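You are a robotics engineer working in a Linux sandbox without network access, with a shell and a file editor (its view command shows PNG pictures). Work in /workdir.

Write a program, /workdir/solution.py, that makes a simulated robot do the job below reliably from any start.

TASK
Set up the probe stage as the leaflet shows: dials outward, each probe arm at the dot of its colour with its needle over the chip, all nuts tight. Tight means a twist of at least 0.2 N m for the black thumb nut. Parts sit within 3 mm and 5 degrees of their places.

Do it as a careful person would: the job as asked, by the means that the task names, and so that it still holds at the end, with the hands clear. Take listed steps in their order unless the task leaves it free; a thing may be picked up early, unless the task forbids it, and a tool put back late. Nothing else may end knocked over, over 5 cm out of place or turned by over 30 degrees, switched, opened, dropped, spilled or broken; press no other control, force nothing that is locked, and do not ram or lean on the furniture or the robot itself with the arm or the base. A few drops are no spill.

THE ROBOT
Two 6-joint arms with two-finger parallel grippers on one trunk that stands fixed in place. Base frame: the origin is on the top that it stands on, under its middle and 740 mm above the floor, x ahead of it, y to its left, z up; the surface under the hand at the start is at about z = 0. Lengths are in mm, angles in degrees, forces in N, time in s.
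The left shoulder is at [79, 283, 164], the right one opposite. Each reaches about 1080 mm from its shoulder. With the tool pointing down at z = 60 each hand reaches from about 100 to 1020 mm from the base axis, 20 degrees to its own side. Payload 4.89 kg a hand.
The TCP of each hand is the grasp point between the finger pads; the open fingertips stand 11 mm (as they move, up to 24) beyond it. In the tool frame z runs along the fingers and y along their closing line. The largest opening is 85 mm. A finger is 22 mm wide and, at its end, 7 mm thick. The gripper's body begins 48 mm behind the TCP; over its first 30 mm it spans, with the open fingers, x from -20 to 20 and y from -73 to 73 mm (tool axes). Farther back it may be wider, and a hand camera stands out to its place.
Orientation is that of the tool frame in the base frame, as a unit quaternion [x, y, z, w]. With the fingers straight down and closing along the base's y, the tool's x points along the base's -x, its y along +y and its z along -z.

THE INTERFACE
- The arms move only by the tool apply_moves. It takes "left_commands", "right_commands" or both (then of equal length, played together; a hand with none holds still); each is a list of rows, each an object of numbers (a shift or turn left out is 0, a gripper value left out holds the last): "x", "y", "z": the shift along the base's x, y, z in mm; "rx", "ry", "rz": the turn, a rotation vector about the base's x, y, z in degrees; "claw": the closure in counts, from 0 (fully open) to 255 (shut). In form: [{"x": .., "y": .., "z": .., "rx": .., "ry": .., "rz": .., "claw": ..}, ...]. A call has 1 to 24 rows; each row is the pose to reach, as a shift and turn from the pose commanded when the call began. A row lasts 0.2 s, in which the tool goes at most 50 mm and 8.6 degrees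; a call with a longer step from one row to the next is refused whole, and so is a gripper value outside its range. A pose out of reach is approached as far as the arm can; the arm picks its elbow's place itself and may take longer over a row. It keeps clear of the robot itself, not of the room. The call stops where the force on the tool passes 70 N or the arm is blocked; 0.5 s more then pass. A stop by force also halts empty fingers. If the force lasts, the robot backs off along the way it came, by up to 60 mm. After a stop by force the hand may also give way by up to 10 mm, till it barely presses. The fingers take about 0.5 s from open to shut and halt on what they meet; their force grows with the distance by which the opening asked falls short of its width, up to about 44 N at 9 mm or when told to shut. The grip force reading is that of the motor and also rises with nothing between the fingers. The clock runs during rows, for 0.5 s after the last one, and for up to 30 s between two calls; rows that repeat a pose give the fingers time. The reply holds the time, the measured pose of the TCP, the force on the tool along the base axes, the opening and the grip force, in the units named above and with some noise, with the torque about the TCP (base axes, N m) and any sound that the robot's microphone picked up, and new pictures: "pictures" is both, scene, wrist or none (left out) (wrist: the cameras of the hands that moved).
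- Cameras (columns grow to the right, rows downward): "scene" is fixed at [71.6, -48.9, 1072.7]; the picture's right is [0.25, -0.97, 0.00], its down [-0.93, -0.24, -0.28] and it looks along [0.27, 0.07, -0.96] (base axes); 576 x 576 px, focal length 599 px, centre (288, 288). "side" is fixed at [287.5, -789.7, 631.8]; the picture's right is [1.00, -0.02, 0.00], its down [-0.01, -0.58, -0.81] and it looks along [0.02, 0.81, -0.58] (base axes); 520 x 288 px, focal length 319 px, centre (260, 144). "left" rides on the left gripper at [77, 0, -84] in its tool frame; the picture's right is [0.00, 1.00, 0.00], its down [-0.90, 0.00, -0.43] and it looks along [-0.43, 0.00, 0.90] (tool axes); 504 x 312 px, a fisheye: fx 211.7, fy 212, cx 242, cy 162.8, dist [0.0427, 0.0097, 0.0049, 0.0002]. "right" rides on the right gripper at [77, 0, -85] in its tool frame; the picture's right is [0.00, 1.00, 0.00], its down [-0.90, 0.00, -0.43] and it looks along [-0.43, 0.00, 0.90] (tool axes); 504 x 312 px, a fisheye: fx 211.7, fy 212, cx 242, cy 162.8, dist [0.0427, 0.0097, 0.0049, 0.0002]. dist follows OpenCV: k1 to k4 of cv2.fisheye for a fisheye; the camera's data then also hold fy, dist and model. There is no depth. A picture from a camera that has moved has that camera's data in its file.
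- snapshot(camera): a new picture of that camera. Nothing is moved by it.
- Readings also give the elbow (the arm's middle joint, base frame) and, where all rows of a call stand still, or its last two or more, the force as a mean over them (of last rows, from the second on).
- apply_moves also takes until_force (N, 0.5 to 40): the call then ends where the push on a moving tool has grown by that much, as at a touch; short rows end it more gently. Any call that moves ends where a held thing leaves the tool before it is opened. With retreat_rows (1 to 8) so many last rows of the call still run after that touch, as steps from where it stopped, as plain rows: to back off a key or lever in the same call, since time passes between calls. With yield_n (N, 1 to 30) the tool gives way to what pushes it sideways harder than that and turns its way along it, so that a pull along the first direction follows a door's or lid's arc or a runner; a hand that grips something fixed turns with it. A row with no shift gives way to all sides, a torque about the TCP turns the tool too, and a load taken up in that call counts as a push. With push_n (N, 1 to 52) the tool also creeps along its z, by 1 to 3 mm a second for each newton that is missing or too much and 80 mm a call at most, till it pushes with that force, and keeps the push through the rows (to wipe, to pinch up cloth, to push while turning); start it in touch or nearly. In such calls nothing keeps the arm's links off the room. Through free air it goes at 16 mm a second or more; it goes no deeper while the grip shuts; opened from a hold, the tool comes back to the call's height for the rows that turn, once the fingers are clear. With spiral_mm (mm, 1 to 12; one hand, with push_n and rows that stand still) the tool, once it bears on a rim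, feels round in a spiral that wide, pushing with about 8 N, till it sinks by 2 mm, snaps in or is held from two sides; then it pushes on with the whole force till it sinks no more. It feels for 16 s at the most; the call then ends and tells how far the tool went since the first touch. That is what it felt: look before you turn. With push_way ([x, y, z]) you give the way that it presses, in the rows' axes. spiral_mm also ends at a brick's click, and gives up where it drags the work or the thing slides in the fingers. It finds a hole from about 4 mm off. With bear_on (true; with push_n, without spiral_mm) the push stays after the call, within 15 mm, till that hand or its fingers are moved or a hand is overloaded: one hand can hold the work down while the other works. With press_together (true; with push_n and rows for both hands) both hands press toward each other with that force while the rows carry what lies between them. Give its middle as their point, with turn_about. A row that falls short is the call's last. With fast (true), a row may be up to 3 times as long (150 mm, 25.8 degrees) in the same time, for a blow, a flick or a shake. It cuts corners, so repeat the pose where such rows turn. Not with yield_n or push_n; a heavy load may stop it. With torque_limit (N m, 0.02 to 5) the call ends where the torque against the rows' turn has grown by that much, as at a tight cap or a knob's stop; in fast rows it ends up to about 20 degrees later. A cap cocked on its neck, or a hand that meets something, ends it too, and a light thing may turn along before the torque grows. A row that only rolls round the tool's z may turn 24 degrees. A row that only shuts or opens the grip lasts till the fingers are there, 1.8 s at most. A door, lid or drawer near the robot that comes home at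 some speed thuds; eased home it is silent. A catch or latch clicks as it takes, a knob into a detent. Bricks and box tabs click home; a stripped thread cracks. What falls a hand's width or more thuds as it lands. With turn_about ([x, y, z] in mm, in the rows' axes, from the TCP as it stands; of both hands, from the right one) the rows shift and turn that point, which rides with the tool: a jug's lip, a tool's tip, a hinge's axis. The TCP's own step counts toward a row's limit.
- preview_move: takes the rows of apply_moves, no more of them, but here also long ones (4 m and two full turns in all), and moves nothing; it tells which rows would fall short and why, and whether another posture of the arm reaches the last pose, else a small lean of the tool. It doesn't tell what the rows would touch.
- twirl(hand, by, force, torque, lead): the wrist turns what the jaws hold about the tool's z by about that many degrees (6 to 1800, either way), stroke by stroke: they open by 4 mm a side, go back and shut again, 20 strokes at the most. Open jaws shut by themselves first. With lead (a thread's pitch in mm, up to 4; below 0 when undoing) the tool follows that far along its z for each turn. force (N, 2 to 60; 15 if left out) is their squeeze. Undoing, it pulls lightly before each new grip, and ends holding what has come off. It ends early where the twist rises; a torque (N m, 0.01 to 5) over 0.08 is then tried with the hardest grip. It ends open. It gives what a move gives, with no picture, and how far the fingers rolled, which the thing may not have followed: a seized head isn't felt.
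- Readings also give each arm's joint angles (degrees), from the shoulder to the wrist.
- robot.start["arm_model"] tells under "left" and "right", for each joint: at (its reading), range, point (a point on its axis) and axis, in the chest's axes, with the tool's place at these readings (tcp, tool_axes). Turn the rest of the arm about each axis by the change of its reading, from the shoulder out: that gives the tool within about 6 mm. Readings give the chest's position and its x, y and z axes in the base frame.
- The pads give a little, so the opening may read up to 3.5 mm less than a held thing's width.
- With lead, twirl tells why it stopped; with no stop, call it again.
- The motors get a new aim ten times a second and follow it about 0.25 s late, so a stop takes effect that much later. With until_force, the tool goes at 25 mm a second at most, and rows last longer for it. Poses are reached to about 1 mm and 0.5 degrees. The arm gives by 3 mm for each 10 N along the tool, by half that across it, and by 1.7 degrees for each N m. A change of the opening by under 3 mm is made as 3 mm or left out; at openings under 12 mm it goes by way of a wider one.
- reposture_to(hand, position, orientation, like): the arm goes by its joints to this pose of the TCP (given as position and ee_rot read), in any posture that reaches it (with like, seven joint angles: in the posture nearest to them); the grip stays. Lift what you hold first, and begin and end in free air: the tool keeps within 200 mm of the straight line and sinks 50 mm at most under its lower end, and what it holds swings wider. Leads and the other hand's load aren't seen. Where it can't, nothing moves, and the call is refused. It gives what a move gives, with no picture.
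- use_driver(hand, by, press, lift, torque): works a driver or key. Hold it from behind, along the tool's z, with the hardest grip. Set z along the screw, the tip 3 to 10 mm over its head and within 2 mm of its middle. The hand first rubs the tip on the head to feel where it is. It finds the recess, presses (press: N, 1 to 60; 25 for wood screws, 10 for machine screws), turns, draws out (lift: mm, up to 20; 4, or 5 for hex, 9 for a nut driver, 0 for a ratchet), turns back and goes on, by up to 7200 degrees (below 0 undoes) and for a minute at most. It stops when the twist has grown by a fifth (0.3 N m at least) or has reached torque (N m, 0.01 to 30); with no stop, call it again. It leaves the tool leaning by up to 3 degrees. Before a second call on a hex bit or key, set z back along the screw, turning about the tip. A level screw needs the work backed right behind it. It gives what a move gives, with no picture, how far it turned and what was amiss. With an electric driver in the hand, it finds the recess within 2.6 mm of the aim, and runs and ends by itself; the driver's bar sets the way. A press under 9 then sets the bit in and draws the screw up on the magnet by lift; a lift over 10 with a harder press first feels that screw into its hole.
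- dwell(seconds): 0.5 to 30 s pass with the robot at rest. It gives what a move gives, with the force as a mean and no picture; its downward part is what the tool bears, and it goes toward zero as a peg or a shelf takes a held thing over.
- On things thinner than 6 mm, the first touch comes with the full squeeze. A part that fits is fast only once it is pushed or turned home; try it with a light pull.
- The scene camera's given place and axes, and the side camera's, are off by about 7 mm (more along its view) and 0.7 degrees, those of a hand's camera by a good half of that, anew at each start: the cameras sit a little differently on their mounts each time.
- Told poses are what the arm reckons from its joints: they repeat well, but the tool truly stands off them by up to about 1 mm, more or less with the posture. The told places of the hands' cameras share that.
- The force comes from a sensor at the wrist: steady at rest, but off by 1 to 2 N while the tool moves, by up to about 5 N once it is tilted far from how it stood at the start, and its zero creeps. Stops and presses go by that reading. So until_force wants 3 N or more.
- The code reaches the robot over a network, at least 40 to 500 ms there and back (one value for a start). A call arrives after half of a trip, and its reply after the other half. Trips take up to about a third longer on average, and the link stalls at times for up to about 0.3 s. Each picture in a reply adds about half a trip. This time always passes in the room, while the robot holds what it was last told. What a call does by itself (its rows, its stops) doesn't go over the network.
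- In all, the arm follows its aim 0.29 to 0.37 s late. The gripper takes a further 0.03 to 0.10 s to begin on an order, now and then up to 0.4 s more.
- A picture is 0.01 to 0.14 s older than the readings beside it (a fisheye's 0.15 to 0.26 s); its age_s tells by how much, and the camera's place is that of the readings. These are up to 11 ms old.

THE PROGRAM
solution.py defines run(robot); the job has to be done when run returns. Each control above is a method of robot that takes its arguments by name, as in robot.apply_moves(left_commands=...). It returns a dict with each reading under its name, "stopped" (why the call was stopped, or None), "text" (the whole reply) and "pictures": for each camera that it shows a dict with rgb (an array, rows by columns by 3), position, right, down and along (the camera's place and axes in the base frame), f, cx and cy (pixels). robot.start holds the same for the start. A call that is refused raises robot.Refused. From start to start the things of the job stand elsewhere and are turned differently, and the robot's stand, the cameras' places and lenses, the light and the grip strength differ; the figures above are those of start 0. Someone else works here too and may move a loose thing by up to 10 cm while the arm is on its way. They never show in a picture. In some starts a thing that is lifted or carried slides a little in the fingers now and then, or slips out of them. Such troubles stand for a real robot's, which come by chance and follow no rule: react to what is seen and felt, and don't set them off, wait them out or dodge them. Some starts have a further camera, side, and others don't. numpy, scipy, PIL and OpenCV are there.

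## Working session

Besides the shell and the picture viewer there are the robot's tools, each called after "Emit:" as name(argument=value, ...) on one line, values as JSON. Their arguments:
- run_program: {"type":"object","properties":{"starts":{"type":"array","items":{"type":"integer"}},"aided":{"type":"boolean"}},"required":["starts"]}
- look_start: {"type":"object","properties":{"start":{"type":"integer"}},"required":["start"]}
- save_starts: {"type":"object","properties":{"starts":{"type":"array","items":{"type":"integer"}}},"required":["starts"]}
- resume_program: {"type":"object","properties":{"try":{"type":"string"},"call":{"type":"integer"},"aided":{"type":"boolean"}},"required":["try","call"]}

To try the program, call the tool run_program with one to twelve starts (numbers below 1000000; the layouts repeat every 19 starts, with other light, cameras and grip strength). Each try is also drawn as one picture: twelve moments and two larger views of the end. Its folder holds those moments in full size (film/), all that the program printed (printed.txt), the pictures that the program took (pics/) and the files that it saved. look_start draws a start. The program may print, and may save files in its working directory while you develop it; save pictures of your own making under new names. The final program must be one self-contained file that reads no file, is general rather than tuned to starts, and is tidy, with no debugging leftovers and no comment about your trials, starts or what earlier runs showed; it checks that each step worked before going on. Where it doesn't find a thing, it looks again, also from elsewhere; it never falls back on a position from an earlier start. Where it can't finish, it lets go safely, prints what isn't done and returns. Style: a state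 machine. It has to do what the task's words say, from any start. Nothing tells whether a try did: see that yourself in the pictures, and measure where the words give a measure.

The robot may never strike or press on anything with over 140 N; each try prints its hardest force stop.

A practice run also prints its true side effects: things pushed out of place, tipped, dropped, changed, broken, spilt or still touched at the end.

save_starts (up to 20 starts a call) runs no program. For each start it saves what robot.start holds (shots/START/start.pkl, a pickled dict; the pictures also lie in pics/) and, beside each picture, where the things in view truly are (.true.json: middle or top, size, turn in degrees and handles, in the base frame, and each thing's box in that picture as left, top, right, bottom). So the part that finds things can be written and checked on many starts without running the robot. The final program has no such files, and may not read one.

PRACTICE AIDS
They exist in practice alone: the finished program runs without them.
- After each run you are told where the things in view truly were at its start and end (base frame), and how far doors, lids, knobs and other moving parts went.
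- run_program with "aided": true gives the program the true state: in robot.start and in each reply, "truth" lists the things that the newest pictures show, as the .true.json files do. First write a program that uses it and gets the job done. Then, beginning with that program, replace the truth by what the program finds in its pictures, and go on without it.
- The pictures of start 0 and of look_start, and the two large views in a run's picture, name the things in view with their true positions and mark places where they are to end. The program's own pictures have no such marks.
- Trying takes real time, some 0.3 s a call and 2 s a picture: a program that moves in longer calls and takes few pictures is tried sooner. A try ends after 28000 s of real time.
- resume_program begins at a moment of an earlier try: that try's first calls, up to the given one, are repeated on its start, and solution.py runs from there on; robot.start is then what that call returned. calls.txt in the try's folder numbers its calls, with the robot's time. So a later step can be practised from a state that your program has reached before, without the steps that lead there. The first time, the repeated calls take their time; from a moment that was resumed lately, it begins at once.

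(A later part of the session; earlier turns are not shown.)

```bash
cd /workdir; cat dev/src/44_stage.py dev/src/46_search.py dev/src/48_bench.py
```

```text
# --------------------------------------------------------------------------------------
# Finding the stage, and the cameras' places on their mounts
# --------------------------------------------------------------------------------------

def level_grid(x0, x1, y0, y1, z, spacing):
    xs, ys = np.meshgrid(np.arange(x0, x1, spacing), np.arange(y0, y1, spacing))
    return np.stack([xs, ys, np.full(xs.shape, z)], axis=-1)


def yellowness(rgb):
    return np.log((rgb[..., :2].min(axis=-1) + 8) / (rgb[..., 2] + 8))


def find_stage(picture):
    """Looks for a dark rectangle of the plate's size with a yellow label at its front."""
    spacing = 3.0
    grid = level_grid(90, 560, -450, 450, PLATE_TOP, spacing)
    shown = picture.shows(grid.reshape(-1, 3), margin=4).reshape(grid.shape[:2])
    rgb = picture.sample(picture.project(grid))
    brightness, grey = rgb.mean(axis=2), np.abs(np.log((rgb[..., 0] + 8) / (rgb[..., 1] + 8))) < 0.2
    best, best_support = None, 0.3
    for share in (0.7, 0.6, 0.5):
        dark = shown & grey & (brightness < share * np.percentile(brightness[shown], 80))
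        dark = ndimage.binary_fill_holes(ndimage.binary_closing(dark, iterations=1))
        dark = cv2.morphologyEx(dark.astype(np.uint8), cv2.MORPH_OPEN, np.ones((13, 13)))
        for contour in cv2.findContours(dark, cv2.RETR_EXTERNAL, cv2.CHAIN_APPROX_SIMPLE)[0]:
            centre, size, yaw = cv2.minAreaRect(contour)
            if np.abs(np.sort(size) * spacing - [190, 260]).max() > 35:
                continue
            yaw += 90 * (size[0] > size[1])
            guesses = [pose((*(grid[0, 0, :2] + np.multiply(centre, spacing)), 0), turn(Z, yaw + half))
                       for half in (0, 180)]
            label = level_grid(-92, -72, -20, 20, PLATE_TOP, 2.0)
            guess = max(guesses, key=lambda T: yellowness(picture.sample(picture.project(apply(T, label)))).mean())
            T, support = fit_pose([picture], STAGE, guess, (10, 10, 10, 1, 1, 5), (8, 6, 4, 3, 2, 1.5))
            if support > best_support:
                best, best_support = pose((*T[:2, 3], 0), turn(Z, heading(T[:, 0]))), support
    return best


def calibrate(pictures, stage, others):
    """The camera's offset on its mount and the stage's pose, from pictures of the stage."""
    def poses(x, picture):
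        return nudged(picture.told, x[:6]), nudged(stage, [x[6], x[7], 0, 0, 0, x[8]])

    x, support, _ = fit_edges(pictures, STAGE, poses, (5, 5, 8, 1, 1, 1, 8, 8, 3),
                              (12, 9, 7, 5, 4, 3, 2, 1.5, 1.5), others)
    return x[:6], poses(x, pictures[0])[1], support


def dot_colours(pictures, stage):
    """The colour of the dot at each station."""
    hues = np.zeros((len(STATIONS), 3))
    for (i, direction), picture in itertools.product(enumerate(STATIONS), pictures):
        dot = apply(stage @ pose(R=turn(Z, direction)), circle((DOT_RADIUS, 0, PLATE_TOP), 3, 8))
        rgb = np.log(picture.sample(picture.project(dot[picture.shows(dot, STAGE.core.at(stage))])) + 8)
        hues[i] += (rgb - rgb.mean(axis=1, keepdims=True)).sum(axis=0)
    ideal = unit([(2, -1, -1), (-1, 0, 1), (1, 1, -2), (-1, 1.5, -0.5)])
    return max(itertools.permutations(COLOUR_NAMES), key=lambda order: (unit(hues) * ideal[list(order)]).sum())


# --------------------------------------------------------------------------------------
# Finding the parts: colour evidence leads to rough poses, and the edges make them exact
# --------------------------------------------------------------------------------------

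def ramp(value, no, yes):
    return np.clip((value - no) / (yes - no), 0, 1)


class Ground:
    """The height of whatever the parts can lie on."""

    CORNER, SPACING, SHAPE = np.array([-200.0, -800.0]), 2.0, (800, 480)

    def __init__(self, solids):
        self.heights = np.zeros(self.SHAPE, np.float32)
        outlines = []
        for T, half, is_round in zip(solids.frames, solids.halves, solids.rounds):
            section = circle(np.zeros(3), 1, 16) if is_round else np.array(rectangle(-1, 1, -1, 1, 0))
            outlines.append(apply(T, np.vstack([section + Z, section - Z]) * half))
        for corners in sorted(outlines, key=lambda c: c[:, 2].max()):
            cv2.fillConvexPoly(self.heights, cv2.convexHull(self.cells(corners).astype(np.int32)), corners[:, 2].max())

    def cells(self, points):
        return np.clip(np.rint((points[..., :2] - self.CORNER) / self.SPACING), 0, np.array(self.SHAPE[::-1]) - 1)

    def under(self, points):
        cells = self.cells(points).astype(int)
        return self.heights[cells[..., 1], cells[..., 0]]


class View:
    """A picture with, for each pixel, how well it fits each colour and how far the eye is free."""

    COARSE = 3

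    def __init__(self, picture, bench):
        self.picture, self.eye = picture, picture.eye[:3, 3]
        width, height = picture.size
        pixels = level_grid(0, width, 0, height, 0, self.COARSE)[..., :2] + (self.COARSE - 1) / 2
        rays = picture.rays(pixels).reshape(-1, 3)
        plate, board = (solids.depths(self.eye, rays) for solids in (PLATE.at(bench.stage), BOARD.at(bench.board)))
        robot = np.minimum((picture.hand.grown(1.5) + MAST).depths(self.eye, rays),
                           sphere_depths(picture.spheres, self.eye, rays))
        robot[~picture.inside(pixels, 1).ravel()] = 0
        self.free = np.minimum(robot, np.minimum(plate, board) + 8).reshape(pixels.shape[:2])
        on_plate, on_board = (cv2.resize(mask.reshape(pixels.shape[:2]).astype(np.uint8), (width, height),
                                         interpolation=cv2.INTER_NEAREST) > 0
                              for mask in (plate < robot, board < np.minimum(plate, robot)))
        self.layers = self.colour_layers(picture.image, on_plate, on_board)

    @staticmethod
    def colour_layers(image, on_plate, on_board):
        """Scores from -1 to 1; the board's pink serves as the white balance."""
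        logs = np.log(cv2.GaussianBlur(image, (0, 0), 0.5) + 6)
        red, blue, light = logs[..., 0] - logs[..., 1], logs[..., 2] - logs[..., 1], image.max(axis=2)
        reference = on_board & (light > 90) & (light < 245)
        if reference.sum() > 2000:
            red = red - np.clip(np.median(red[reference]) - 0.11, -0.08, 0.08)
            blue = blue - np.clip(np.median(blue[reference]) - 0.01, -0.08, 0.08)
        around = cv2.blur(cv2.morphologyEx(light, cv2.MORPH_CLOSE, np.ones((61, 61))), (15, 15))
        black = np.maximum(ramp(light / (around + 1), 0.7, 0.42), ramp(light, 65, 40))
        pale = ramp(red, 0.075, 0.025) * ramp(red, -0.3, -0.17) * ramp(np.abs(blue - 0.05), 0.3, 0.15)
        if on_plate.sum() > 500:
            plate = np.median(light[on_plate])
            black = np.where(on_plate, np.minimum(black, ramp(light / plate, 1.0, 0.6)), black)
            pale = np.where(on_plate, pale * ramp(light / plate, 1.0, 1.5), pale)
        layers = {RED: ramp(red, 0.35, 0.7) * ramp(blue, -0.7, -0.4),
                  BLUE: ramp(blue, 0.27, 0.5),
                  YELLOW: ramp(blue, -0.15, -0.45) * ramp(red, -0.35, -0.15) * ramp(red, 0.8, 0.5),
                  GREEN: ramp(red, -0.25, -0.5) * ramp(blue, -0.1, -0.3)}
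        vivid = np.max(list(layers.values()), axis=0)
        layers[BLACK] = black * (1 - vivid * ramp(light, 35, 70))
        layers[PALE] = pale * (1 - ramp(light / (around + 1), 0.55, 0.35)) * ramp(light, 45, 75)
        return np.stack([2 * layers[colour] - 1 for colour in sorted(layers)], axis=-1).astype(np.float16)

    def evidence(self, points, colours):
        """For each point its colour's score there, and whether it can be seen."""
        local = (points - self.eye.astype(np.float32)) @ self.picture.eye[:3, :3].astype(np.float32)
        pixels = np.clip(np.rint(self.picture.pixels(local)), 0, self.picture.size - 1).astype(int)
        column, row = pixels[..., 0], pixels[..., 1]
        seen = np.linalg.norm(local, axis=-1) < self.free[row // self.COARSE, column // self.COARSE]
        return self.layers[row, column, colours] * seen, seen

    def weight(self, point):
        return min(1.0, 170 / np.linalg.norm(self.eye - point)) ** 1.5


def best_views(views, point, count=4):
    """The nearest views that show a place, from directions that differ."""
    patch = np.vstack([circle(point, 12, 4), point])
    rest = [(v.weight(point) * v.evidence(patch, PALE)[1].mean() ** 2, v) for v in views]
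    chosen = []
    while len(chosen) < count and rest:
        merit, view = max(rest, key=lambda item: item[0])
        if merit < 0.08:
            break
        chosen.append(view)
        rest = [(m * (0.5 if angle(v.eye - point, view.eye - point) < 20 else 1), v) for m, v in rest if v is not view]
    return chosen


def likeness(kind, views, places, turns):
    """For many poses of a part's centre: the colour evidence, and its share of what could be seen."""
    points, normals, colours, weights = kind.skin
    evidence, seen = np.zeros((2, len(places)))
    for view in views:
        sight = (np.einsum("ni,nij->nj", view.eye - places, turns) @ kind.SIGHTS.T).argmax(axis=1)
        world = places[:, None].astype(np.float32) + points[sight] @ turns.transpose(0, 2, 1).astype(np.float32)
        score, visible = view.evidence(world, colours[sight])
        mirroring = (colours[sight] == PALE) & (np.einsum("nmj,nj->nm", normals[sight], turns[:, 2]) < 0.5)
        weight = view.weight(places[0]) * weights[sight]
        evidence += weight * (score * ~mirroring).mean(axis=1)
        seen += weight * (visible & ~mirroring).mean(axis=1)
    return evidence / sum(v.weight(places[0]) for v in views), evidence / (seen + 1e-3)


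def resting_turn(up):
    """A rotation that puts this axis of a part upward."""
    return np.eye(3) if up[2] > 0.5 else turn(X, 180) if up[2] < -0.5 else turn(np.cross(up, Z), 90)


def rough_poses(kind, views, ground, point, radius):
    """Evolves poses on the ground round a place; returns the best of the kinds of pose that differ."""
    random = np.random.default_rng(0)
    count = int(np.clip(radius ** 2 * 3, 1000, 4000))
    grid = spread(count, 3)
    places = point + np.insert(radius * (2 * grid[:, :2] - 1), 2, 0, axis=1)
    ways = np.array([resting_turn(up) for up in kind.ups])[np.maximum(np.arange(count) % (len(kind.ups) + 2) - 2, 0)]
    leans = random.normal(0, 22, (count, 3)) * [1, 1, 0] * (random.random((count, 1)) < 0.3)
    turns = Rotation.from_rotvec(leans, degrees=True) * Rotation.from_rotvec(2 * np.pi * grid[:, 2:] * Z)
    turns, lifts = turns.as_matrix() @ ways, np.zeros(count)
    for step in (1.0, 0.8, 0.6, 0.45, 0.3, 0.2, 0.15, 0.0):
        feet = (kind.feet - kind.centre) @ turns.transpose(0, 2, 1)
        places[:, 2] = (ground.under(places[:, None] + feet) - feet[..., 2]).max(axis=1) + lifts
        off_level = np.degrees(np.arccos(np.clip((turns[:, 2] @ kind.ups.T).max(axis=1), -1, 1)))
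        scores = likeness(kind, views, places, turns)[0] - 0.001 * np.minimum(off_level, 25) - 0.004 * np.abs(lifts)
        axes = turns[:, :, 2:] if kind.is_round else turns
        leaders, left = [], scores.copy()
        while len(leaders) < (10 if step > 0.5 else 6) and left.max() > -9:
            leaders.append(left.argmax())
            alike = np.einsum("nij,ij->nj", axes, axes[leaders[-1]]).min(axis=1) > 0.8
            left[alike & (np.linalg.norm(places - places[leaders[-1]], axis=1) < 14)] = -9
        if step == 0:
            return [(scores[i], pose(places[i] - turns[i] @ kind.centre, turns[i])) for i in leaders]
        parents = np.tile(leaders, 45)
        size = step * random.random((len(parents), 1)) * (np.arange(len(parents)) >= len(leaders))[:, None]
        tilting, lifting = random.random((2, len(parents), 1)) < [[[0.5]], [[0.15]]]
        spins = random.normal(0, 1, (len(parents), 3)) * size * (22 * Z + (28 if kind.is_round else 14) * tilting * (X + Y))
        places = places[parents] + random.normal(0, 7, (len(parents), 3)) * size
        turns = Rotation.from_rotvec(spins, degrees=True).as_matrix() @ turns[parents]
        lifts = np.clip(lifts[parents] + (random.normal(0, 12, size.shape) * size * lifting)[:, 0], -8, 35)


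def needle_evidence(picture, ends):
    """The length in pixels of the thin line that a picture shows between these ends."""
    a, b = picture.project(ends)
    length = np.linalg.norm(b - a)
    if length < 6 or not picture.shows(ends, margin=6).all():
        return 0.0
    across = unit(b - a)[::-1] * [1, -1]
    shares, offsets, slants = np.meshgrid(np.linspace(0.25, 0.95, 12), np.arange(-1, 1.1, 0.5), np.arange(-1.5, 1.6, 0.75))
    points = a + shares[..., None] * (b - a) + (offsets + slants * shares)[..., None] * across
    middle = picture.sample(points)
    left, right = (picture.sample(points + side * across) - middle for side in (2, -2))
    ridge = np.linalg.norm(np.median(np.clip(left, np.minimum(right, 0), np.maximum(right, 0)), axis=1), axis=-1)
    return length * float(ramp(ridge.max(), 1.5, 6))


class Sighting:
    """A part's pose, how well the views confirm it, and its lead over other readings of them."""

    def __init__(self, kind, T, support=1.0, share=1.0, merit=0.0):
        self.kind, self.pose, self.support, self.share, self.merit = kind, T, support, share, merit
        self.lead = np.inf

    @property
    def is_plausible(self):
        """Good enough where the part is expected."""
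        return self.support > 0.33 and self.support + 0.5 * max(self.share, 0.1) > 0.6

    @property
    def is_convincing(self):
        """Good enough anywhere."""
        return self.support > (0.4 if self.share > 0.15 else 0.75) and self.support + 0.5 * self.share > 0.66

    @property
    def centre(self):
        return apply(self.pose, self.kind.centre)

    @property
    def solids(self):
        return self.kind.solids.at(self.pose)

    def overlaps(self, other):
        return bool(other.solids.distance(apply(self.pose, self.kind.cloud)).min() < -3.5)

    def resembles(self, other):
        axes = [2] if self.kind.is_round else [0, 2]
        return (np.linalg.norm(self.centre - other.centre) < 8
                and all(angle(self.pose[:3, i], other.pose[:3, i]) < 30 for i in axes))


class Search:
    """The search for one part in a few views."""

    LOOSE, SNUG = (3, 3, 3, 8, 8, 10), (1.5, 1.5, 1.5, 5, 5, 5)

    def __init__(self, kind, views, ground, others):
        self.kind, self.views, self.ground, self.others = kind, views, ground, others

    def gap(self, T):
        """How far the part would float above the ground."""
        feet = apply(T, self.kind.feet)
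        return float((feet[:, 2] - self.ground.under(feet)).min())

    def sharpen(self, T, spreads, reaches=(4, 3, 2, 1.5, 1.5), axes=None):
        """Fits the edges; the spreads are along and about the given or the base axes, at the part's centre."""
        kind, pictures = self.kind, [view.picture for view in self.views]
        middle = pose(apply(T, kind.centre), axes)
        relative = inverse(middle) @ T
        x, support, length = fit_edges(pictures, kind, lambda x, p: (p.eye, nudged(middle, x) @ relative),
                                       spreads, reaches, self.others.near(middle[:3, 3], 120))
        T = nudged(middle, x) @ relative
        centre = apply(T, kind.centre)
        evidence, share = (float(v[0]) for v in likeness(kind, self.views, centre[None], T[None, :3, :3]))
        scale = sum(p.focal[0] / np.linalg.norm(p.eye[:3, 3] - centre) for p in pictures)
        merit = (support - 0.35) * length + 60 * scale * evidence + 10 * (T[2, 2] > 0.8)
        merit -= 3 * np.clip(abs(self.gap(T)) - 3, 0, 6)
        if kind.needle is not None:
            merit += 2 * sum(needle_evidence(p, apply(T, kind.needle)) for p in pictures)
        return Sighting(kind, T, support, share, merit)

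    def level_off(self, sighting):
        """Lays a part flat on the ground where that fits the pictures about as well."""
        kind, T = self.kind, sighting.pose
        ups = kind.ups @ T[:3, :3].T
        if kind.is_round:
            ups[-1] = unit(Z - T[2, 2] * T[:3, 2])
        up = ups[ups[:, 2].argmax()]
        if angle(up, Z) > (9 if kind.is_round else 5):
            return sighting
        R = turn(np.cross(up, Z), angle(up, Z)) @ T[:3, :3]
        T = pose(sighting.centre - R @ kind.centre, R)
        flat = self.sharpen(T, (2, 2, 2, 0.1, 0.1, 4), (2, 1.5, 1.5))
        return flat if flat.support > sighting.support - 0.03 else sighting

    def shaken(self, sighting):
        """The best of the fits that start a little off a sighting."""
        for axis, side in itertools.product(range(4), (1, -1)):
            middle = pose(sighting.centre)
            step = np.zeros(6)
            if axis < 2:
                step[3:] = 10 * side * sighting.pose[:3, np.argsort(np.abs(sighting.pose[2, :3]))[axis]]
            else:
                step[:3] = 4.5 * side * (unit(self.views[0].eye - sighting.centre), Z)[axis - 2]
            trial = self.sharpen(nudged(middle, step) @ inverse(middle) @ sighting.pose, self.LOOSE, (3, 2.5, 2, 1.5))
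            sighting = max(sighting, trial, key=lambda s: s.merit)
        return sighting

    def among_twins(self, sightings):
        """The best of the sightings and of its twins, with its lead over those that differ from it."""
        best = self.shaken(max(sightings, key=lambda s: s.merit))
        sightings = sightings + [best]
        sightings += [self.sharpen(best.pose @ twin, self.SNUG, (3, 2, 1.5, 1.5)) for twin in self.kind.twins]
        first, best = best, max(sightings, key=lambda s: s.merit)
        if best is not first:
            best = self.shaken(best)
        lead = best.merit - max((s.merit for s in sightings if not s.resembles(best)), default=0.0)
        best = self.level_off(best)
        best.lead = lead
        if self.kind is CARRIER:
            best.pose = max((best.pose @ pose(R=turn(Z, quarter)) for quarter in range(0, 360, 90)), key=self.chip_pattern)
        return best

    def chip_pattern(self, T):
        """How much redder the chip is on its yellow squares than on its blue ones."""
        cells = apply(T, CHIP_SQUARES)
        return sum(v.weight(cells[0]) * v.picture.shows(cells).all()
                   * (v.picture.sample(v.picture.project(cells))[:, 0] @ [1, 1, 1, -1, -1, -1]) for v in self.views)

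    def around(self, point, radius, hints=()):
        """The best sighting round a place, or None; the hints are poses worth trying."""
        if not self.views:
            return None
        guesses = rough_poses(self.kind, self.views, self.ground, point, radius)
        poses = [T for score, T in guesses[:4] if score > max(0.03, 0.6 * guesses[0][0])] + list(hints)
        sightings = [self.sharpen(T, self.LOOSE) for T in poses]
        if not any(s.support > (0.27 if s.share > 0 else 0.55) for s in sightings):
            return None
        best = self.among_twins(sightings)
        return best if best.is_plausible else None


def top_view(views, grid, colours):
    """For a grid of points: how far the views agree on one of these colours there."""
    total, weights = np.zeros((2, *grid.shape[:-1]))
    for view in views:
        rays = view.eye - grid
        distance = np.linalg.norm(rays, axis=-1)
        weight = (rays[..., 2] / distance * np.minimum(1, 200 / distance)) ** 2
        scores, seen = zip(*(view.evidence(grid.astype(np.float32), colour) for colour in colours))
        total += weight * (np.max(scores, axis=0) + seen[0])
        weights += 2 * weight * seen[0]
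    return total / (weights + 0.02)


def likely_places(kind, views, ground, area):
    """The places where a patch of this part's colours and size stands out, the plainest first."""
    spacing = 3.0
    colours, height, size = kind.patch
    grid = level_grid(*area, 0, spacing)
    grid[..., 2] = np.minimum(ground.under(grid), PLATE_TOP) + height
    agreement = top_view(views, grid, colours)
    inner, outer = (cv2.GaussianBlur(agreement, (0, 0), share * size / spacing) for share in (0.5, 1.6))
    contrast = inner - outer
    peaks = (contrast == ndimage.maximum_filter(contrast, 11)) & (contrast > 0.1)
    return grid[peaks][np.argsort(-contrast[peaks])]
# --------------------------------------------------------------------------------------
# What is known of the bench
# --------------------------------------------------------------------------------------

class Bench:
    """The stage, the leaflet, and the parts that lie loose or sit in their places."""

    STOCK = {PROBE_ARMS[RED]: 1, PROBE_ARMS[BLUE]: 1, PROBE_ARMS[GREEN]: 1, CHUCK: 1, PROBE_ARMS[YELLOW]: 1,
             POSITIONER: 4, CARRIER: 1, NUT: 4}

    def __init__(self):
        self.stage, self.board, self.leaflet = None, None, leaflet_space(-450, 450)
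        self.loose, self.fitted = [], []

    def place_stage(self, T):
        """Notes where the stage stands; what is fitted moves with it, and the board stays where it was."""
        T = pose((*T[:2, 3], 0), turn(Z, heading(T[:, 0])))
        for part in self.fitted:
            part.pose = T @ inverse(self.stage) @ part.pose
        self.stage = T

    @property
    def furniture(self):
        return MAST + BACK_WALL + self.leaflet

    def blanket(self, height):
        """The furniture, with a layer over the table and over the stage that holds all that lies there."""
        solids = self.furniture + box((-400, -1200, -100), (1200, 1200, height))
        if self.stage is None:
            return solids + box((100, -400, 0), (450, 400, STUD_TOP + 10))
        solids += box((-75, -110, 0), (75, 110, STUD_TOP + 6)).at(self.stage)
        for part in self.loose:
            if apply(part.pose, part.kind.feet)[:, 2].max() > height:
                solids += part.solids.grown(10)
        return solids

    def fitted_solids(self, without=None):
        return sum((part.solids for part in self.fitted if part is not without), Solids())

    def screens(self, without=None):
        """What may stand between a camera and a part."""
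        others = (part.kind.core.at(part.pose) for part in self.loose + self.fitted if part is not without)
        return sum(others, STAGE.core.at(self.stage))

    def obstacles(self, without=None):
        """What a hand must not touch; loose parts are less sure than the rest."""
        solids = self.furniture + TABLE + BOARD.at(self.board) + STAGE.solids.at(self.stage)
        loose = (part.solids.grown(1.2) for part in self.loose if part is not without)
        return sum(loose, solids + self.fitted_solids(without))

    def ground(self, without=None):
        return Ground(BOARD.at(self.board) + PLATE.at(self.stage) + self.fitted_solids(without))

    def search(self, kind, views, without=None):
        return Search(kind, views, self.ground(without), self.screens(without))

    def missing(self, kind):
        return self.STOCK[kind] - sum(part.kind is kind for part in self.loose + self.fitted)

    def forget(self, part):
        self.loose, self.fitted = ([other for other in parts if other is not part] for parts in (self.loose, self.fitted))

    def revise(self, views, centre_part):
        """Brings the neighbours of a part up to date with close views of it."""
        middle = centre_part.centre
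        for part in [p for p in self.loose if p is not centre_part and np.linalg.norm(p.centre - middle) < 130]:
            showing = [view for view in views if view.picture.shows(apply(part.pose, part.kind.feet)).mean() > 0.8]
            if len(showing) > 1:
                seen = self.search(part.kind, showing, part).sharpen(part.pose, Search.SNUG)
                if seen.support > 0.5 and seen.is_convincing:
                    part.pose = seen.pose
                elif seen.support < 0.3 and seen.share < 0:
                    self.forget(part)
        self.take_stock(views, (middle[0] - 130, middle[0] + 130, middle[1] - 130, middle[1] + 130))

    def find_leaflet(self, views):
        """Narrows the room that is kept for the leaflet to the run of paper behind the board."""
        ys = np.arange(-450, 451, 5.0)
        line_behind = np.column_stack([np.full(len(ys), 560.0), ys, np.zeros(len(ys))])
        paper = np.convolve(top_view(views, line_behind, [PALE, BLACK]), np.ones(85) / 85, "same")
        if paper.max() > 0.6:
            self.leaflet = leaflet_space(ys[paper.argmax()] - 240, ys[paper.argmax()] + 240)

    def take_stock(self, views, area):
        """Adds the parts that are still missing, as far as the views show them within an area."""
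        ground = self.ground()
        for kind in self.STOCK:
            if self.missing(kind) <= 0:
                continue
            taken = sum((part.solids for part in self.loose + self.fitted), self.furniture)
            places = [p for p in likely_places(kind, views, ground, area) if taken.distance(p)[0] > 5]
            found = []
            for place in places[:self.missing(kind) + 6]:
                if sum(part.support > 0.5 for part in found) >= self.missing(kind):
                    break
                part = Search(kind, best_views(views, place), ground, self.screens()).around(place, 20)
                if part and part.is_convincing and not any(part.overlaps(other) for other in self.loose + self.fitted):
                    rivals = [other for other in found if part.overlaps(other)]
                    if all(part.support > other.support for other in rivals):
                        found = [other for other in found if other not in rivals] + [part]
            self.loose += sorted(found, key=lambda part: -part.support - 0.5 * part.share)[:self.missing(kind)]
```

```bash
cd /workdir; cat dev/src/50_motion.py
```

```text
# --------------------------------------------------------------------------------------
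# Moving the arms
# --------------------------------------------------------------------------------------

class Setback(Exception):
    """A step that did not work out and that may be tried anew."""


class NoWay(Setback):
    """A pose that the hand cannot get to."""


def claw_for(opening):
    return int(round(np.clip(255 * (1 - opening / FULL_OPENING), 0, 255)))


def steps(A, B, length=45.0, degrees=8.0):
    """Poses along the straight way from A to B, without A."""
    d = difference(A, B)
    count = max(1, math.ceil(np.linalg.norm(d[:3]) / length), math.ceil(np.linalg.norm(d[3:]) / degrees))
    return [between(A, B, (i + 1) / count) for i in range(count)]


def backed(T, distance):
    """The tool pose drawn back along the fingers."""
    return T @ pose((0, 0, -distance))


def lean_and_yaw(T):
    """Splits an orientation into a yaw with the fingers down and a lean that follows it."""
    lean = unit(np.cross(-Z, T[:3, 2])) * angle(-Z, T[:3, 2])
    return lean, heading(turn_by(-lean) @ -T[:3, 0])


def sphere_gap(a, b):
    """The smallest gap between two sets of spheres (x, y, z, radius)."""
    distances = np.linalg.norm(a[:, None, :3] - b[None, :, :3], axis=2)
    return float((distances - a[:, 3:] - b[:, 3]).min())


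class Posture:
    """An arm's joint angles at a tool pose, and spheres for the room that the robot keeps round it."""

    COUNTS = (3, 5, 5, 13, 4, 11, 4, 4, 4)
    SHOULDER, TRUNK, FOREARM = sum(COUNTS[:3]), sum(COUNTS[:4]), sum(COUNTS[:6])
    HAND = np.array([[0, 24, 10, 34], [0, -24, 10, 34], [0, 40, -32, 39], [0, -40, -32, 39], [1, 45, -73, 47],
                     [1, -45, -73, 47], [-20, 0, -99, 61], [80, 0, -102, 39]], float)
    POST = np.linspace((14, -2, 33, 20), (-70, -5, 246, 20), 8)

    def __init__(self, T, joints, links):
        self.joints = joints
        self.links = np.vstack([np.column_stack([a + np.outer(np.arange(count) / (count - 1), b - a), [radius] * count])
                                for (a, b, radius), count in zip(links, self.COUNTS)])
        self.hand = np.column_stack([apply(T, self.HAND[:, :3]), self.HAND[:, 3]])
        self.spheres = np.vstack([self.links, self.hand])
        self.own_gap = sphere_gap(self.spheres[self.FOREARM:], np.vstack([self.links[:self.TRUNK], self.POST]))

    def gap(self, other):
        """How much more room than it needs the arm has from itself and from the other arm."""
        return min(self.own_gap, sphere_gap(self.spheres, other.spheres))


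class Arm:
    """One arm with its gripper and camera."""

    LEAST_GAP, FAIR_GAP, AMPLE_GAP = -3.0, 8.0, 28.0
    MOST_BEND = 158.0
    PARK_FACINGS = (25, 55, 85, 115, 140, 165, 0)
    LEVELS = (95, 120, 150, 210, 280, 360, 440)
    HUBS = ((300, 0, 150), (290, -200, 125), (330, 200, 200), (300, -100, 280))

    def __init__(self, cell, hand):
        self.cell, self.hand = cell, hand
        start = cell.readings
        self.linkage = Linkage(hand, start["arm_model"][hand], np.array(start["chest position"], float))
        self.mount = np.zeros(6)
        parks = [self.park_pose(SIDE[hand] * facing) for facing in self.PARK_FACINGS]
        self.parks = [(T, self.posture(T)) for T in parks]

    @property
    def other(self):
        return self.cell.arms[OTHER[self.hand]]

    @property
    def pose(self):
        return pose(self.reading("position"), Rotation.from_quat(self.reading("ee_rot")).as_matrix())

    @property
    def opening(self):
        return float(self.reading("opening"))

    def reading(self, name):
        return self.cell.readings[f"{self.hand}_{name}"]

    def park_pose(self, facing):
        place = self.linkage.base * [1, 1, 0] + turn(Z, facing) @ [370, self.linkage.offsets[2], 370]
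        return tool_pose(place, facing)

    def posture(self, T):
        solved = self.linkage.solve(T)
        return solved and Posture(T, *solved)

    def fits(self, T, margin=3.0):
        """The posture at a tool pose if that is in reach, and the arm clear of itself and the room."""
        posture = self.posture(T)
        if (not posture or not self.linkage.within_range(posture.joints, margin)
                or posture.joints[2] > self.MOST_BEND or not 25 < posture.joints[4] < 155
                or posture.own_gap < self.LEAST_GAP - 3 + min(margin, 3)
                or sphere_gap(posture.hand, posture.links[Posture.TRUNK:Posture.FOREARM - 3]) < 0):
            return None
        moving = posture.links[Posture.SHOULDER:]
        return posture if (self.cell.room.distance(moving[:, :3]) - moving[:, 3]).min() > 10 else None

    def cramp(self, poses, margin=3.0):
        """A cost for the arm's lack of room at these poses; infinite where it cannot take them."""
        postures = [self.fits(T, margin) for T in poses]
        if not all(postures):
            return np.inf
        gap = max(min(p.gap(parked) for p in postures) for _, parked in self.other.parks)
        return np.inf if gap < self.LEAST_GAP else max(self.AMPLE_GAP - gap, 0) / 2 + 4 * max(self.FAIR_GAP - gap, 0)

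    def sweeps(self, A, B):
        """Ways from A to B: straight, with the wrist going round the arm's base, and wide round it."""
        base, wrist = self.linkage.base * [1, 1, 0], self.linkage.hand
        (lean_a, yaw_a), (lean_b, yaw_b) = lean_and_yaw(A), lean_and_yaw(B)
        joints_a, joints_b = self.posture(A).joints, self.posture(B).joints
        swing = -SIDE[self.hand] * (joints_b[0] - joints_a[0])
        spin = wrap(yaw_b - yaw_a)
        spin += 360 * round((swing + SIDE[self.hand] * (joints_b[5] - joints_a[5]) - spin) / 360)
        for back, arc, bulge in ((0, 0, 0), (wrist, swing, 0), (wrist, swing, 70), (wrist, swing, 160)):
            a, b = (backed(T, back)[:3, 3] - base for T in (A, B))
            length = np.linalg.norm(B[:3, 3] - A[:3, 3]) * (1 + 0.6 * abs(arc) / 180) + 3 * bulge
            count = max(1, math.ceil(length / 42), math.ceil(math.hypot(spin, *(lean_b - lean_a)) / 7.8))
            way = []
            for share in np.arange(1, count + 1) / count:
                place, lean = (turn(Z, share * arc) @ (p + share * (turn(Z, -arc) @ q - p))
                               for p, q in ((a, b), (lean_a, lean_b)))
                place += bulge * math.sin(np.pi * share) * unit(place * [1, 1, 0])
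                way.append(backed(pose(base + place, turn_by(lean) @ turn(Z, yaw_a + share * spin) @ FINGERS_DOWN), -back))
            yield way

    def is_free(self, way, start, other, gap, points, solids, clearance):
        """Tells whether the arm can follow these poses with this gap, and the hand's points clear of the solids."""
        last = self.posture(start)
        for T in way:
            posture = self.fits(T, margin=0.5)
            if (not posture or np.abs(posture.joints - last.joints).max() > 45
                    or posture.gap(other) < gap or not solids.clears(apply(T, points), clearance)):
                return False
            last = posture
        return True

    def direct_routes(self, start, goal, other, load):
        """Ways up, across and down to the goal, the roomy and low ones first."""
        ends = self.posture(start), self.posture(goal)
        points = TRAVEL_POINTS if load is None else np.vstack([TRAVEL_POINTS, load])
        lowest = max(start[2, 3], goal[2, 3])
        levels = [None, lowest] + [level for level in self.LEVELS if level > lowest + 10]
        tightest = min(end.gap(other) for end in ends) - 2
        gaps = sorted({min(self.AMPLE_GAP, tightest), min(self.FAIR_GAP, tightest), self.LEAST_GAP - 2}, reverse=True)
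        for gap, level in itertools.product(gaps, levels):
            A, B = (T if level is None else shifted(T, (level - T[2, 3]) * Z) for T in (start, goal))
            rise = steps(start, A, 35) if A[2, 3] > start[2, 3] + 0.5 else []
            sink = steps(B, goal, 35) if B[2, 3] > goal[2, 3] + 0.5 else []
            if self.posture(A) and self.posture(B) and all(
                    self.is_free(way, T, other, gap, BODY_POINTS, self.cell.furniture, 2) for way, T in ((rise, start), (sink, B))):
                for way in self.sweeps(A, B):
                    if self.is_free(way, A, other, gap, points, self.cell.skyline, 6):
                        yield rise + way + sink
                        break

    def routes(self, goal, other, load=None):
        """The direct ways to the goal, and then those by way of a place in front of the robot."""
        start = self.pose
        yield from self.direct_routes(start, goal, other, load)
        roll = np.clip((self.posture(start).joints[5] + self.posture(goal).joints[5]) / 2, -120, 120)
        for x, y, z in self.HUBS:
            place = np.array([x, SIDE[self.hand] * y, z], float)
            facing = -SIDE[self.hand] * self.posture(tool_pose(place)).joints[0]
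            hub = tool_pose(place, facing + SIDE[self.hand] * roll)
            if self.fits(hub) and self.posture(hub).gap(other) > self.AMPLE_GAP:
                first = next(self.direct_routes(start, hub, other, load), None)
                second = first and next(self.direct_routes(hub, goal, other, load), None)
                if second:
                    yield first + second

    def rows(self, way, opening=None):
        start, rows, last = self.pose, [], np.zeros(3)
        for T in way:
            vector = turn_vector(T[:3, :3] @ start[:3, :3].T)
            last = min(vector, vector - 360 * unit(vector), key=lambda v: np.linalg.norm(v - last))
            rows.append(dict(zip(("x", "y", "z", "rx", "ry", "rz"), np.r_[T[:3, 3] - start[:3, 3], last].tolist())))
            if opening is not None:
                rows[-1]["claw"] = claw_for(opening)
        return {f"{self.hand}_commands": rows}

    def allows(self, way):
        """Asks the robot whether it would follow these poses."""
        picked = sorted(set(np.linspace(0, len(way) - 1, 24).round().astype(int)))
        try:
            return "fall short" not in self.cell.robot.preview_move(**self.rows([way[i] for i in picked]))["text"]
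        except self.cell.robot.Refused:
            return False

    def follow(self, way, opening=None, **options):
        """Runs through the poses; returns why the arm was stopped, or None."""
        while way:
            way = [T for A, B in zip([self.pose] + way, way) for T in steps(A, B, 48.0, 8.3)]
            count = 24 if len(way) > 48 or len(way) <= 24 else (len(way) + 1) // 2
            stopped = self.cell.call("apply_moves", **self.rows(way[:count], opening), **options)
            if stopped:
                return stopped
            if np.linalg.norm(self.pose[:3, 3] - way[:count][-1][:3, 3]) > 12:
                return "the hand fell short of its aim"
            way = way[count:]
        return None

    def move(self, way, opening=None, **options):
        """Like follow, for moves that nothing should stop."""
        stopped = self.follow(way, opening, **options)
        if stopped:
            raise Setback(stopped)

    def set_opening(self, opening):
        return self.cell.call("apply_moves", **{f"{self.hand}_commands": [{"claw": claw_for(opening)}]})

    def travel(self, goal, load=None, opening=None, then=(), beside=()):
        """Goes to a pose through free air; the other arm makes room for it and for the poses to come."""
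        ask = functools.partial(self.clear_way, goal, load, then, beside)
        way = ask() or (self.withdraw(load) and ask())
        if not way:
            raise NoWay(f"no free way for the {self.hand} hand")
        self.move(way + way[-1:], opening)

    def clear_way(self, goal, load, then, beside):
        other, postures = self.other, [self.posture(T) for T in (goal, *then, *beside)]
        if not all(postures):
            return None
        here = other.pose
        places = [(min(p.gap(there) for p in postures), np.linalg.norm(T - here), T, there)
                  for T, there in [(here, other.posture(here))] + other.parks]
        places.sort(key=lambda place: (-min(place[0], self.AMPLE_GAP), place[1]))
        for gap, _, place, there in places[:4]:
            routes = self.routes(goal, there, load)
            first = next(routes, None) if gap > self.LEAST_GAP - 2 else None
            if first is None or (np.linalg.norm(place - other.pose) > 5 and not other.go_aside(place)):
                continue
            return next((way for way in itertools.islice(itertools.chain([first], routes), 4)
                         if self.allows(way + list(then))), None)
        return None

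    def go_aside(self, place, load=None):
        routes = self.routes(place, self.other.posture(self.other.pose), load)
        way = next((way for way in itertools.islice(routes, 4) if self.allows(way)), None)
        if way:
            self.move(way)
        return bool(way)

    def withdraw(self, load=None):
        """Goes to the nearest parking place that it can get to."""
        places = sorted((T for T, _ in self.parks), key=lambda T: np.linalg.norm(T - self.pose))
        return any(self.go_aside(place, load) for place in places[:3])

    def blinds(self, posture):
        """The spheres of both arms that may stand before this arm's camera."""
        return np.vstack([posture.links[:Posture.FOREARM], self.other.posture(self.other.pose).spheres])

    def picture(self):
        data = self.cell.robot.snapshot(camera=self.hand)["pictures"][self.hand]
        return Picture(data, self.pose, self.opening, self.mount, self.blinds(self.posture(self.pose)))

    def viewpoints(self, target, distance, tilts):
        """Tool poses from which the camera sees the target, with what each costs."""
        here = self.pose
        joints = self.posture(here).joints
        patch = target + np.vstack([circle(np.zeros(3), 20, 4), np.zeros(3)])
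        for tilt, yaw in itertools.product(tilts, range(0, 360, 30)):
            sight = turn(Z, yaw) @ turn(Y, -tilt) @ -Z
            T = tool_pose((0, 0, 0), yaw, tilt - 20)
            T = shifted(T, target - distance * sight - apply(T, LENS))
            cramp = self.cramp([T], margin=10.0)
            if cramp > 6 or not self.cell.skyline.clears(apply(T, TRAVEL_POINTS), 8):
                continue
            posture, eye = self.posture(T), apply(T, LENS)
            rays, reach = unit(patch - eye), np.linalg.norm(patch - eye, axis=1) - 12
            own = np.minimum(sphere_depths(posture.links[:Posture.FOREARM], eye, rays), MAST.depths(eye, rays))
            if own[-1] < reach[-1]:
                continue
            blocked = np.mean(sphere_depths(self.blinds(posture), eye, rays) < reach) + 3 * np.mean(own < reach)
            yield (np.linalg.norm(T[:3, 3] - here[:3, 3]) + 3 * np.abs(posture.joints - joints).max()
                   + 8 * abs(tilt - tilts[0]) + 400 * blocked + 40 * cramp), T


BODY_POINTS = (linkage(50.0) + CAMERA_CASE).surface(25.0)
TRAVEL_POINTS = (pads(FULL_OPENING) + pads(0.0) + linkage(FULL_OPENING) + CAMERA_CASE).surface(25.0)


class Cell:
    """The robot with its two arms, at the bench."""

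    def __init__(self, robot):
        self.robot, self.readings, self.bench = robot, robot.start, Bench()
        self.update_room()
        self.arms = {hand: Arm(self, hand) for hand in HANDS}
        self.active = self.arms["left"]

    def update_room(self):
        self.furniture, self.room, self.skyline = self.bench.furniture, self.bench.blanket(38), self.bench.blanket(47)

    def call(self, name, **arguments):
        reply = getattr(self.robot, name)(**arguments)
        self.readings = {**self.readings, **reply}
        return reply["stopped"]

    def view(self, arm):
        self.active = arm
        return View(arm.picture(), self.bench)

    def look_at(self, target, distance, tilts, earlier=(), across=None):
        """A new view of a place, from another side than the earlier ones and at best across an axis; or None."""
        options = []
        for arm in self.arms.values():
            for cost, T in arm.viewpoints(target, distance, tilts):
                sight = unit(apply(T, LENS) - target)
                apart = min((angle(sight, view.eye - target) for view in earlier), default=90)
                cost += 450 * (arm is not self.active) + 3 * max(-SIDE[arm.hand] * T[1, 3] - 40, 0) + 25 * max(45 - apart, 0)
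                if across is not None:
                    cost += 1200 * abs(sight @ across)
                if apart > 14:
                    options.append((cost, arm, T))
        for _, arm, T in sorted(options, key=lambda option: option[0])[:5]:
            try:
                arm.travel(T, opening=FULL_OPENING)
            except NoWay:
                continue
            return self.view(arm)
        return None
```

```bash
cd /workdir; cat dev/src/55_planning.py
```

```text
# --------------------------------------------------------------------------------------
# Planning the grips. A part that lies wrongly is tipped over about the closing line,
# set down and gripped anew, as often as it takes
# --------------------------------------------------------------------------------------

HOVER = 45.0


class Grip:
    """A way to hold a part: the tool's pose in the part's frame and the width between the pads."""

    def __init__(self, T, width, cost):
        self.pose, self.width, self.cost = T, width, cost


def flank_grips(half, is_round):
    """Tool poses in the frame of a gripping zone, with their costs; the pads have to cover enough of it."""
    width, least, ample = 2 * half[1], *((4.0, 8.0) if is_round else (45.0, min(21 * half[2], 280.0)))
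    zone = np.insert((2 * spread(500, 2) - 1) * [half[0], half[2]], 1, 0, axis=1)
    size = 2 * half[2] * (1 if is_round else 2 * half[0])
    for pitch, offset in itertools.product(range(0, 360, 15), (0, -5, 5) if is_round else (0, -11, 11)):
        R = turn(Y, pitch) @ FINGERS_DOWN
        local = (zone - offset * X) @ R
        covers = []
        for depth in np.arange(local[:, 2].min() + 3.5, local[:, 2].max() + 8, 1.5 if half[2] < 10 else 3.0):
            covers.append(size * np.mean((np.abs(local[:, 0]) < 9.5) & (np.abs(local[:, 2] - depth + 19) < 18)))
            if covers[-1] >= least:
                cost = 25 * max(1 - covers[-1] / ample, 0) + abs(offset)
                for flip in (np.eye(3), turn(Z, 180)):
                    yield pose(offset * X + (depth - fingertip(width)) * R[:, 2], R @ flip), cost
            if covers[-1] >= ample or (len(covers) > 1 and least <= covers[-1] <= covers[-2]):
                break


@functools.lru_cache(maxsize=None)
def all_grips(kind):
    """The grips for a kind of part, their poses, and the corners of their pads in the part's frame."""
    shapes = {half: list(flank_grips(half, kind.is_round)) for half in {half for _, half in kind.flanks}}
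    grips = [Grip(zone @ T, 2 * half[1], cost) for zone, half in kind.flanks for T, cost in shapes[half]]
    tips = [[(x, y * (g.width / 2 + 7.5), fingertip(g.width)) for x in (-11, 11) for y in (-1, 1)] for g in grips]
    poses = np.array([g.pose for g in grips])
    return grips, poses, np.array(tips) @ poses[:, :3, :3].transpose(0, 2, 1) + poses[:, None, :3, 3]


class Planner:
    """Plans how a part gets into one of its seats; with no seats, how it gets out of the way."""

    STEEPEST, STEEPEST_AT_SEAT, MOST_ROLL = 62.0, 17.0, 40.0
    SLACKS, PATIENCE = (14.0, 8.0), 5000
    PLACES = [(150, y) for y in (0, 80, -80, 160, -160, 240, -240)] + [(70, 230), (70, -230), (130, 320), (130, -320)]

    def __init__(self, cell, part, seats, banned):
        self.cell, self.kind, self.seats, self.banned = cell, part.kind, seats, banned
        self.obstacles = cell.bench.obstacles(without=part)
        self.others = sum((other.solids for other in cell.bench.loose if other is not part), Solids())
        self.ground = cell.bench.ground(without=part)
        self.body = self.kind.pieces[0][0].surface(8.0)
        self.cramps, self.finishes, self.rests = {}, {}, {}
        self.dead_ends, self.patience = collections.Counter(), self.PATIENCE

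    def slack(self, T, grip):
        """How much wider than the part the fingers can open with it at this pose; None if the hand has no room."""
        self.patience -= 1
        tool, with_part = T @ grip.pose, self.obstacles + self.kind.solids.at(T)
        above = [shifted(at, height * Z) for at in (tool, backed(tool, HOVER)) for height in (35, 70)]
        if not (self.obstacles.clears(apply(tool, hand_points(grip.width)[0]), 1.2)
                and all(self.cell.furniture.clears(apply(at, BODY_POINTS), 4) for at in above)):
            return None
        for slack in self.SLACKS:
            pad_points, body_points = hand_points(grip.width + slack)
            if all(self.obstacles.clears(apply(at, pad_points), 1.2) and with_part.clears(apply(at, body_points), 4)
                   for at in (backed(tool, distance) for distance in (0, 14, 30, HOVER))):
                return slack
        return None

    def cramp(self, arm, tool):
        if any(arm is who and np.linalg.norm(difference(tool, T)) < 14 for who, T in self.banned):
            return np.inf
        key = arm.hand, *np.rint(tool[:3, :3] * 30).ravel(), *np.rint(tool[:3, 3] / 12)
        if key not in self.cramps:
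            self.patience -= 1
            self.cramps[key] = arm.cramp([tool, backed(tool, HOVER), shifted(tool, 60 * Z)])
        return self.cramps[key]

    @staticmethod
    def lean(poses, up, most_roll):
        """For tool poses in the part's frame: how far they lean when this axis is up; infinite if they roll too far."""
        lean = np.degrees(np.arccos(np.clip((-poses[..., :3, 2] * up).sum(axis=-1), -1, 1)))
        return np.where(np.abs((poses[..., :3, 1] * up).sum(axis=-1)) < math.sin(math.radians(most_roll)), lean, np.inf)

    @staticmethod
    def least_moves(up):
        """How many moves it takes at least to seat a part that rests with this axis up."""
        return 1 if up[2] > 0.5 else 2 if up[2] > -0.9 and abs(up[0]) > 0.5 else 3

    def is_last(self, moves):
        return moves == 1 and bool(self.seats)

    def next_ups(self, poses, moves):
        """The part's axes that may point up after the first of so many moves, and the steepest lean for it."""
        if self.is_last(moves):
            return [Z], self.STEEPEST_AT_SEAT
        ups = [up for up in self.kind.ups if self.least_moves(up) < moves or not self.seats]
        if self.kind.is_round:
            across = unit(np.cross(poses[..., :3, 1], Z))
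            ups = [way for up in ups for way in ([up] if up[2] else [across, -across])]
        return ups, self.STEEPEST

    def above_ground(self, T, tips):
        corners = apply(T, tips)
        return (corners[..., 2] > self.ground.under(corners) + 1.2).all(axis=1)

    def next_leans(self, poses, tips, moves):
        """For each grip the least lean with which it can put the part down next; infinite if there is none."""
        (ups, steepest), leans = self.next_ups(poses, moves), []
        for up in ups:
            up = np.broadcast_to(up, (len(poses), 3))
            clear = (self.above_ground(self.seats[0], tips) if self.is_last(moves)
                     else np.einsum("nij,nj->ni", tips, up).min(axis=1) > (up @ self.body.T).min(axis=1) + 1.2)
            lean = self.lean(poses, up, 8)
            leans.append(np.where(clear & (lean < steepest), lean, np.inf))
        return np.min(leans, axis=0)

    def grips(self, T, moves):
        """The arms, grips and slacks that can take the part at this pose, the best first."""
        grips, poses, tips = all_grips(self.kind)
        leans = self.lean(poses, T[2, :3], self.MOST_ROLL)
        usable = np.flatnonzero(leans < self.STEEPEST)
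        usable = usable[self.above_ground(T, tips[usable])]
        queue, slacks = [], {}
        for i, next_lean in zip(usable, self.next_leans(poses[usable], tips[usable], moves)):
            cost = grips[i].cost + 0.8 * math.hypot(leans[i], next_lean) + 20 * abs(poses[i, :3, 1] @ T[2, :3])
            for arm in self.cell.arms.values() if next_lean < np.inf else ():
                way = T[:3, 3] - arm.linkage.base
                reach = 0.02 * (np.linalg.norm(way) + angle(T[:3, :3] @ -poses[i, :3, 0], way))
                queue.append((cost + reach + 2 * (arm is not self.cell.active), 0, i, arm.hand))
        heapq.heapify(queue)
        while queue and queue[0][0] < np.inf and self.patience > 0:
            cost, checks, i, hand = heapq.heappop(queue)
            arm, grip = self.cell.arms[hand], grips[i]
            if checks == 0:
                heapq.heappush(queue, (cost + self.cramp(arm, T @ grip.pose), 1, i, hand))
            elif checks == 1:
                slacks[i] = slacks[i] if i in slacks else self.slack(T, grip)
                if slacks[i] is not None:
                    heapq.heappush(queue, (cost + self.SLACKS[0] - slacks[i], 2, i, hand))
            else:
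                yield arm, grip, slacks[i]

    def resting_poses(self, up):
        """Free places on the board for the part, with this axis up."""
        key = tuple(up.round(2))
        if key not in self.rests:
            self.rests[key] = []
            for place, yaw in itertools.product(self.PLACES, range(0, 360, 30)):
                R = turn(Z, yaw) @ resting_turn(up)
                shift = np.r_[place - (R @ self.kind.centre)[:2], BOARD_TOP - (self.body @ R[2]).min()]
                T = self.cell.bench.board @ pose(shift, R)
                feet = apply(T, self.kind.feet)
                if np.all(self.ground.under(feet) == BOARD_TOP) and self.others.clears(feet, 28):
                    self.rests[key].append(T)
        return self.rests[key]

    def targets(self, arm, grip, T, moves):
        """The poses, with their slacks, where the part can go from T so that it is seated in so many moves."""
        def effort(target):
            spin = heading(target[:3, :3] @ grip.pose[:3, 1]) - heading(T[:3, :3] @ grip.pose[:3, 1])
            return np.linalg.norm(target[:3, 3] - T[:3, 3]) + 1.5 * abs(wrap(spin))

        ups, steepest = self.next_ups(grip.pose, moves)
        ups = sorted((up for up in ups if self.lean(grip.pose, up, 10) < steepest + 8), key=self.least_moves)
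        for up in ups:
            cramped, rest = 0, (round(abs(up[0]) + abs(up[1]) if self.kind.is_round else up[0] + 2 * up[1]), up[2], moves)
            for target in sorted(self.seats if self.is_last(moves) else self.resting_poses(up), key=effort):
                key = target.round(1).tobytes(), moves
                if cramped > 12 or self.dead_ends[rest] > 8 or self.patience <= 0:
                    break
                if not self.finishes.get(key, True) or self.cramp(arm, target @ grip.pose) > (40 if moves == 1 else 6):
                    continue
                slack = self.slack(target, grip)
                cramped += slack is None
                if slack is not None and key not in self.finishes:
                    self.finishes[key] = moves == 1 or self.plan(target, moves - 1, 12) is not None
                    self.dead_ends[rest] += -np.inf if self.finishes[key] else 1
                if slack is not None and self.finishes[key]:
                    yield target, slack

    def plan(self, T, moves, most_grips=None):
        """The arm, grip and slack with which the first of so many moves begins, or None."""
        for arm, grip, slack in itertools.islice(self.grips(T, moves), most_grips):
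            if next(self.targets(arm, grip, T, moves), None):
                return arm, grip, slack
        return None

    def shortest_plan(self, T):
        """The fewest moves that will do and how they begin, or None."""
        for moves in range(1, 5 if self.seats else 2):
            self.patience = self.PATIENCE
            plan = self.plan(T, moves)
            if plan:
                return moves, *plan
        return None

    def destinations(self, arm, grip, T, least_moves):
        """For a part in the hand: whether a target is a seat, the target and its slack, the best first."""
        for moves in range(least_moves, 5 if self.seats else 2):
            self.patience = self.PATIENCE
            for target, slack in itertools.islice(self.targets(arm, grip, T, moves), 6):
                yield self.is_last(moves), target, slack
```

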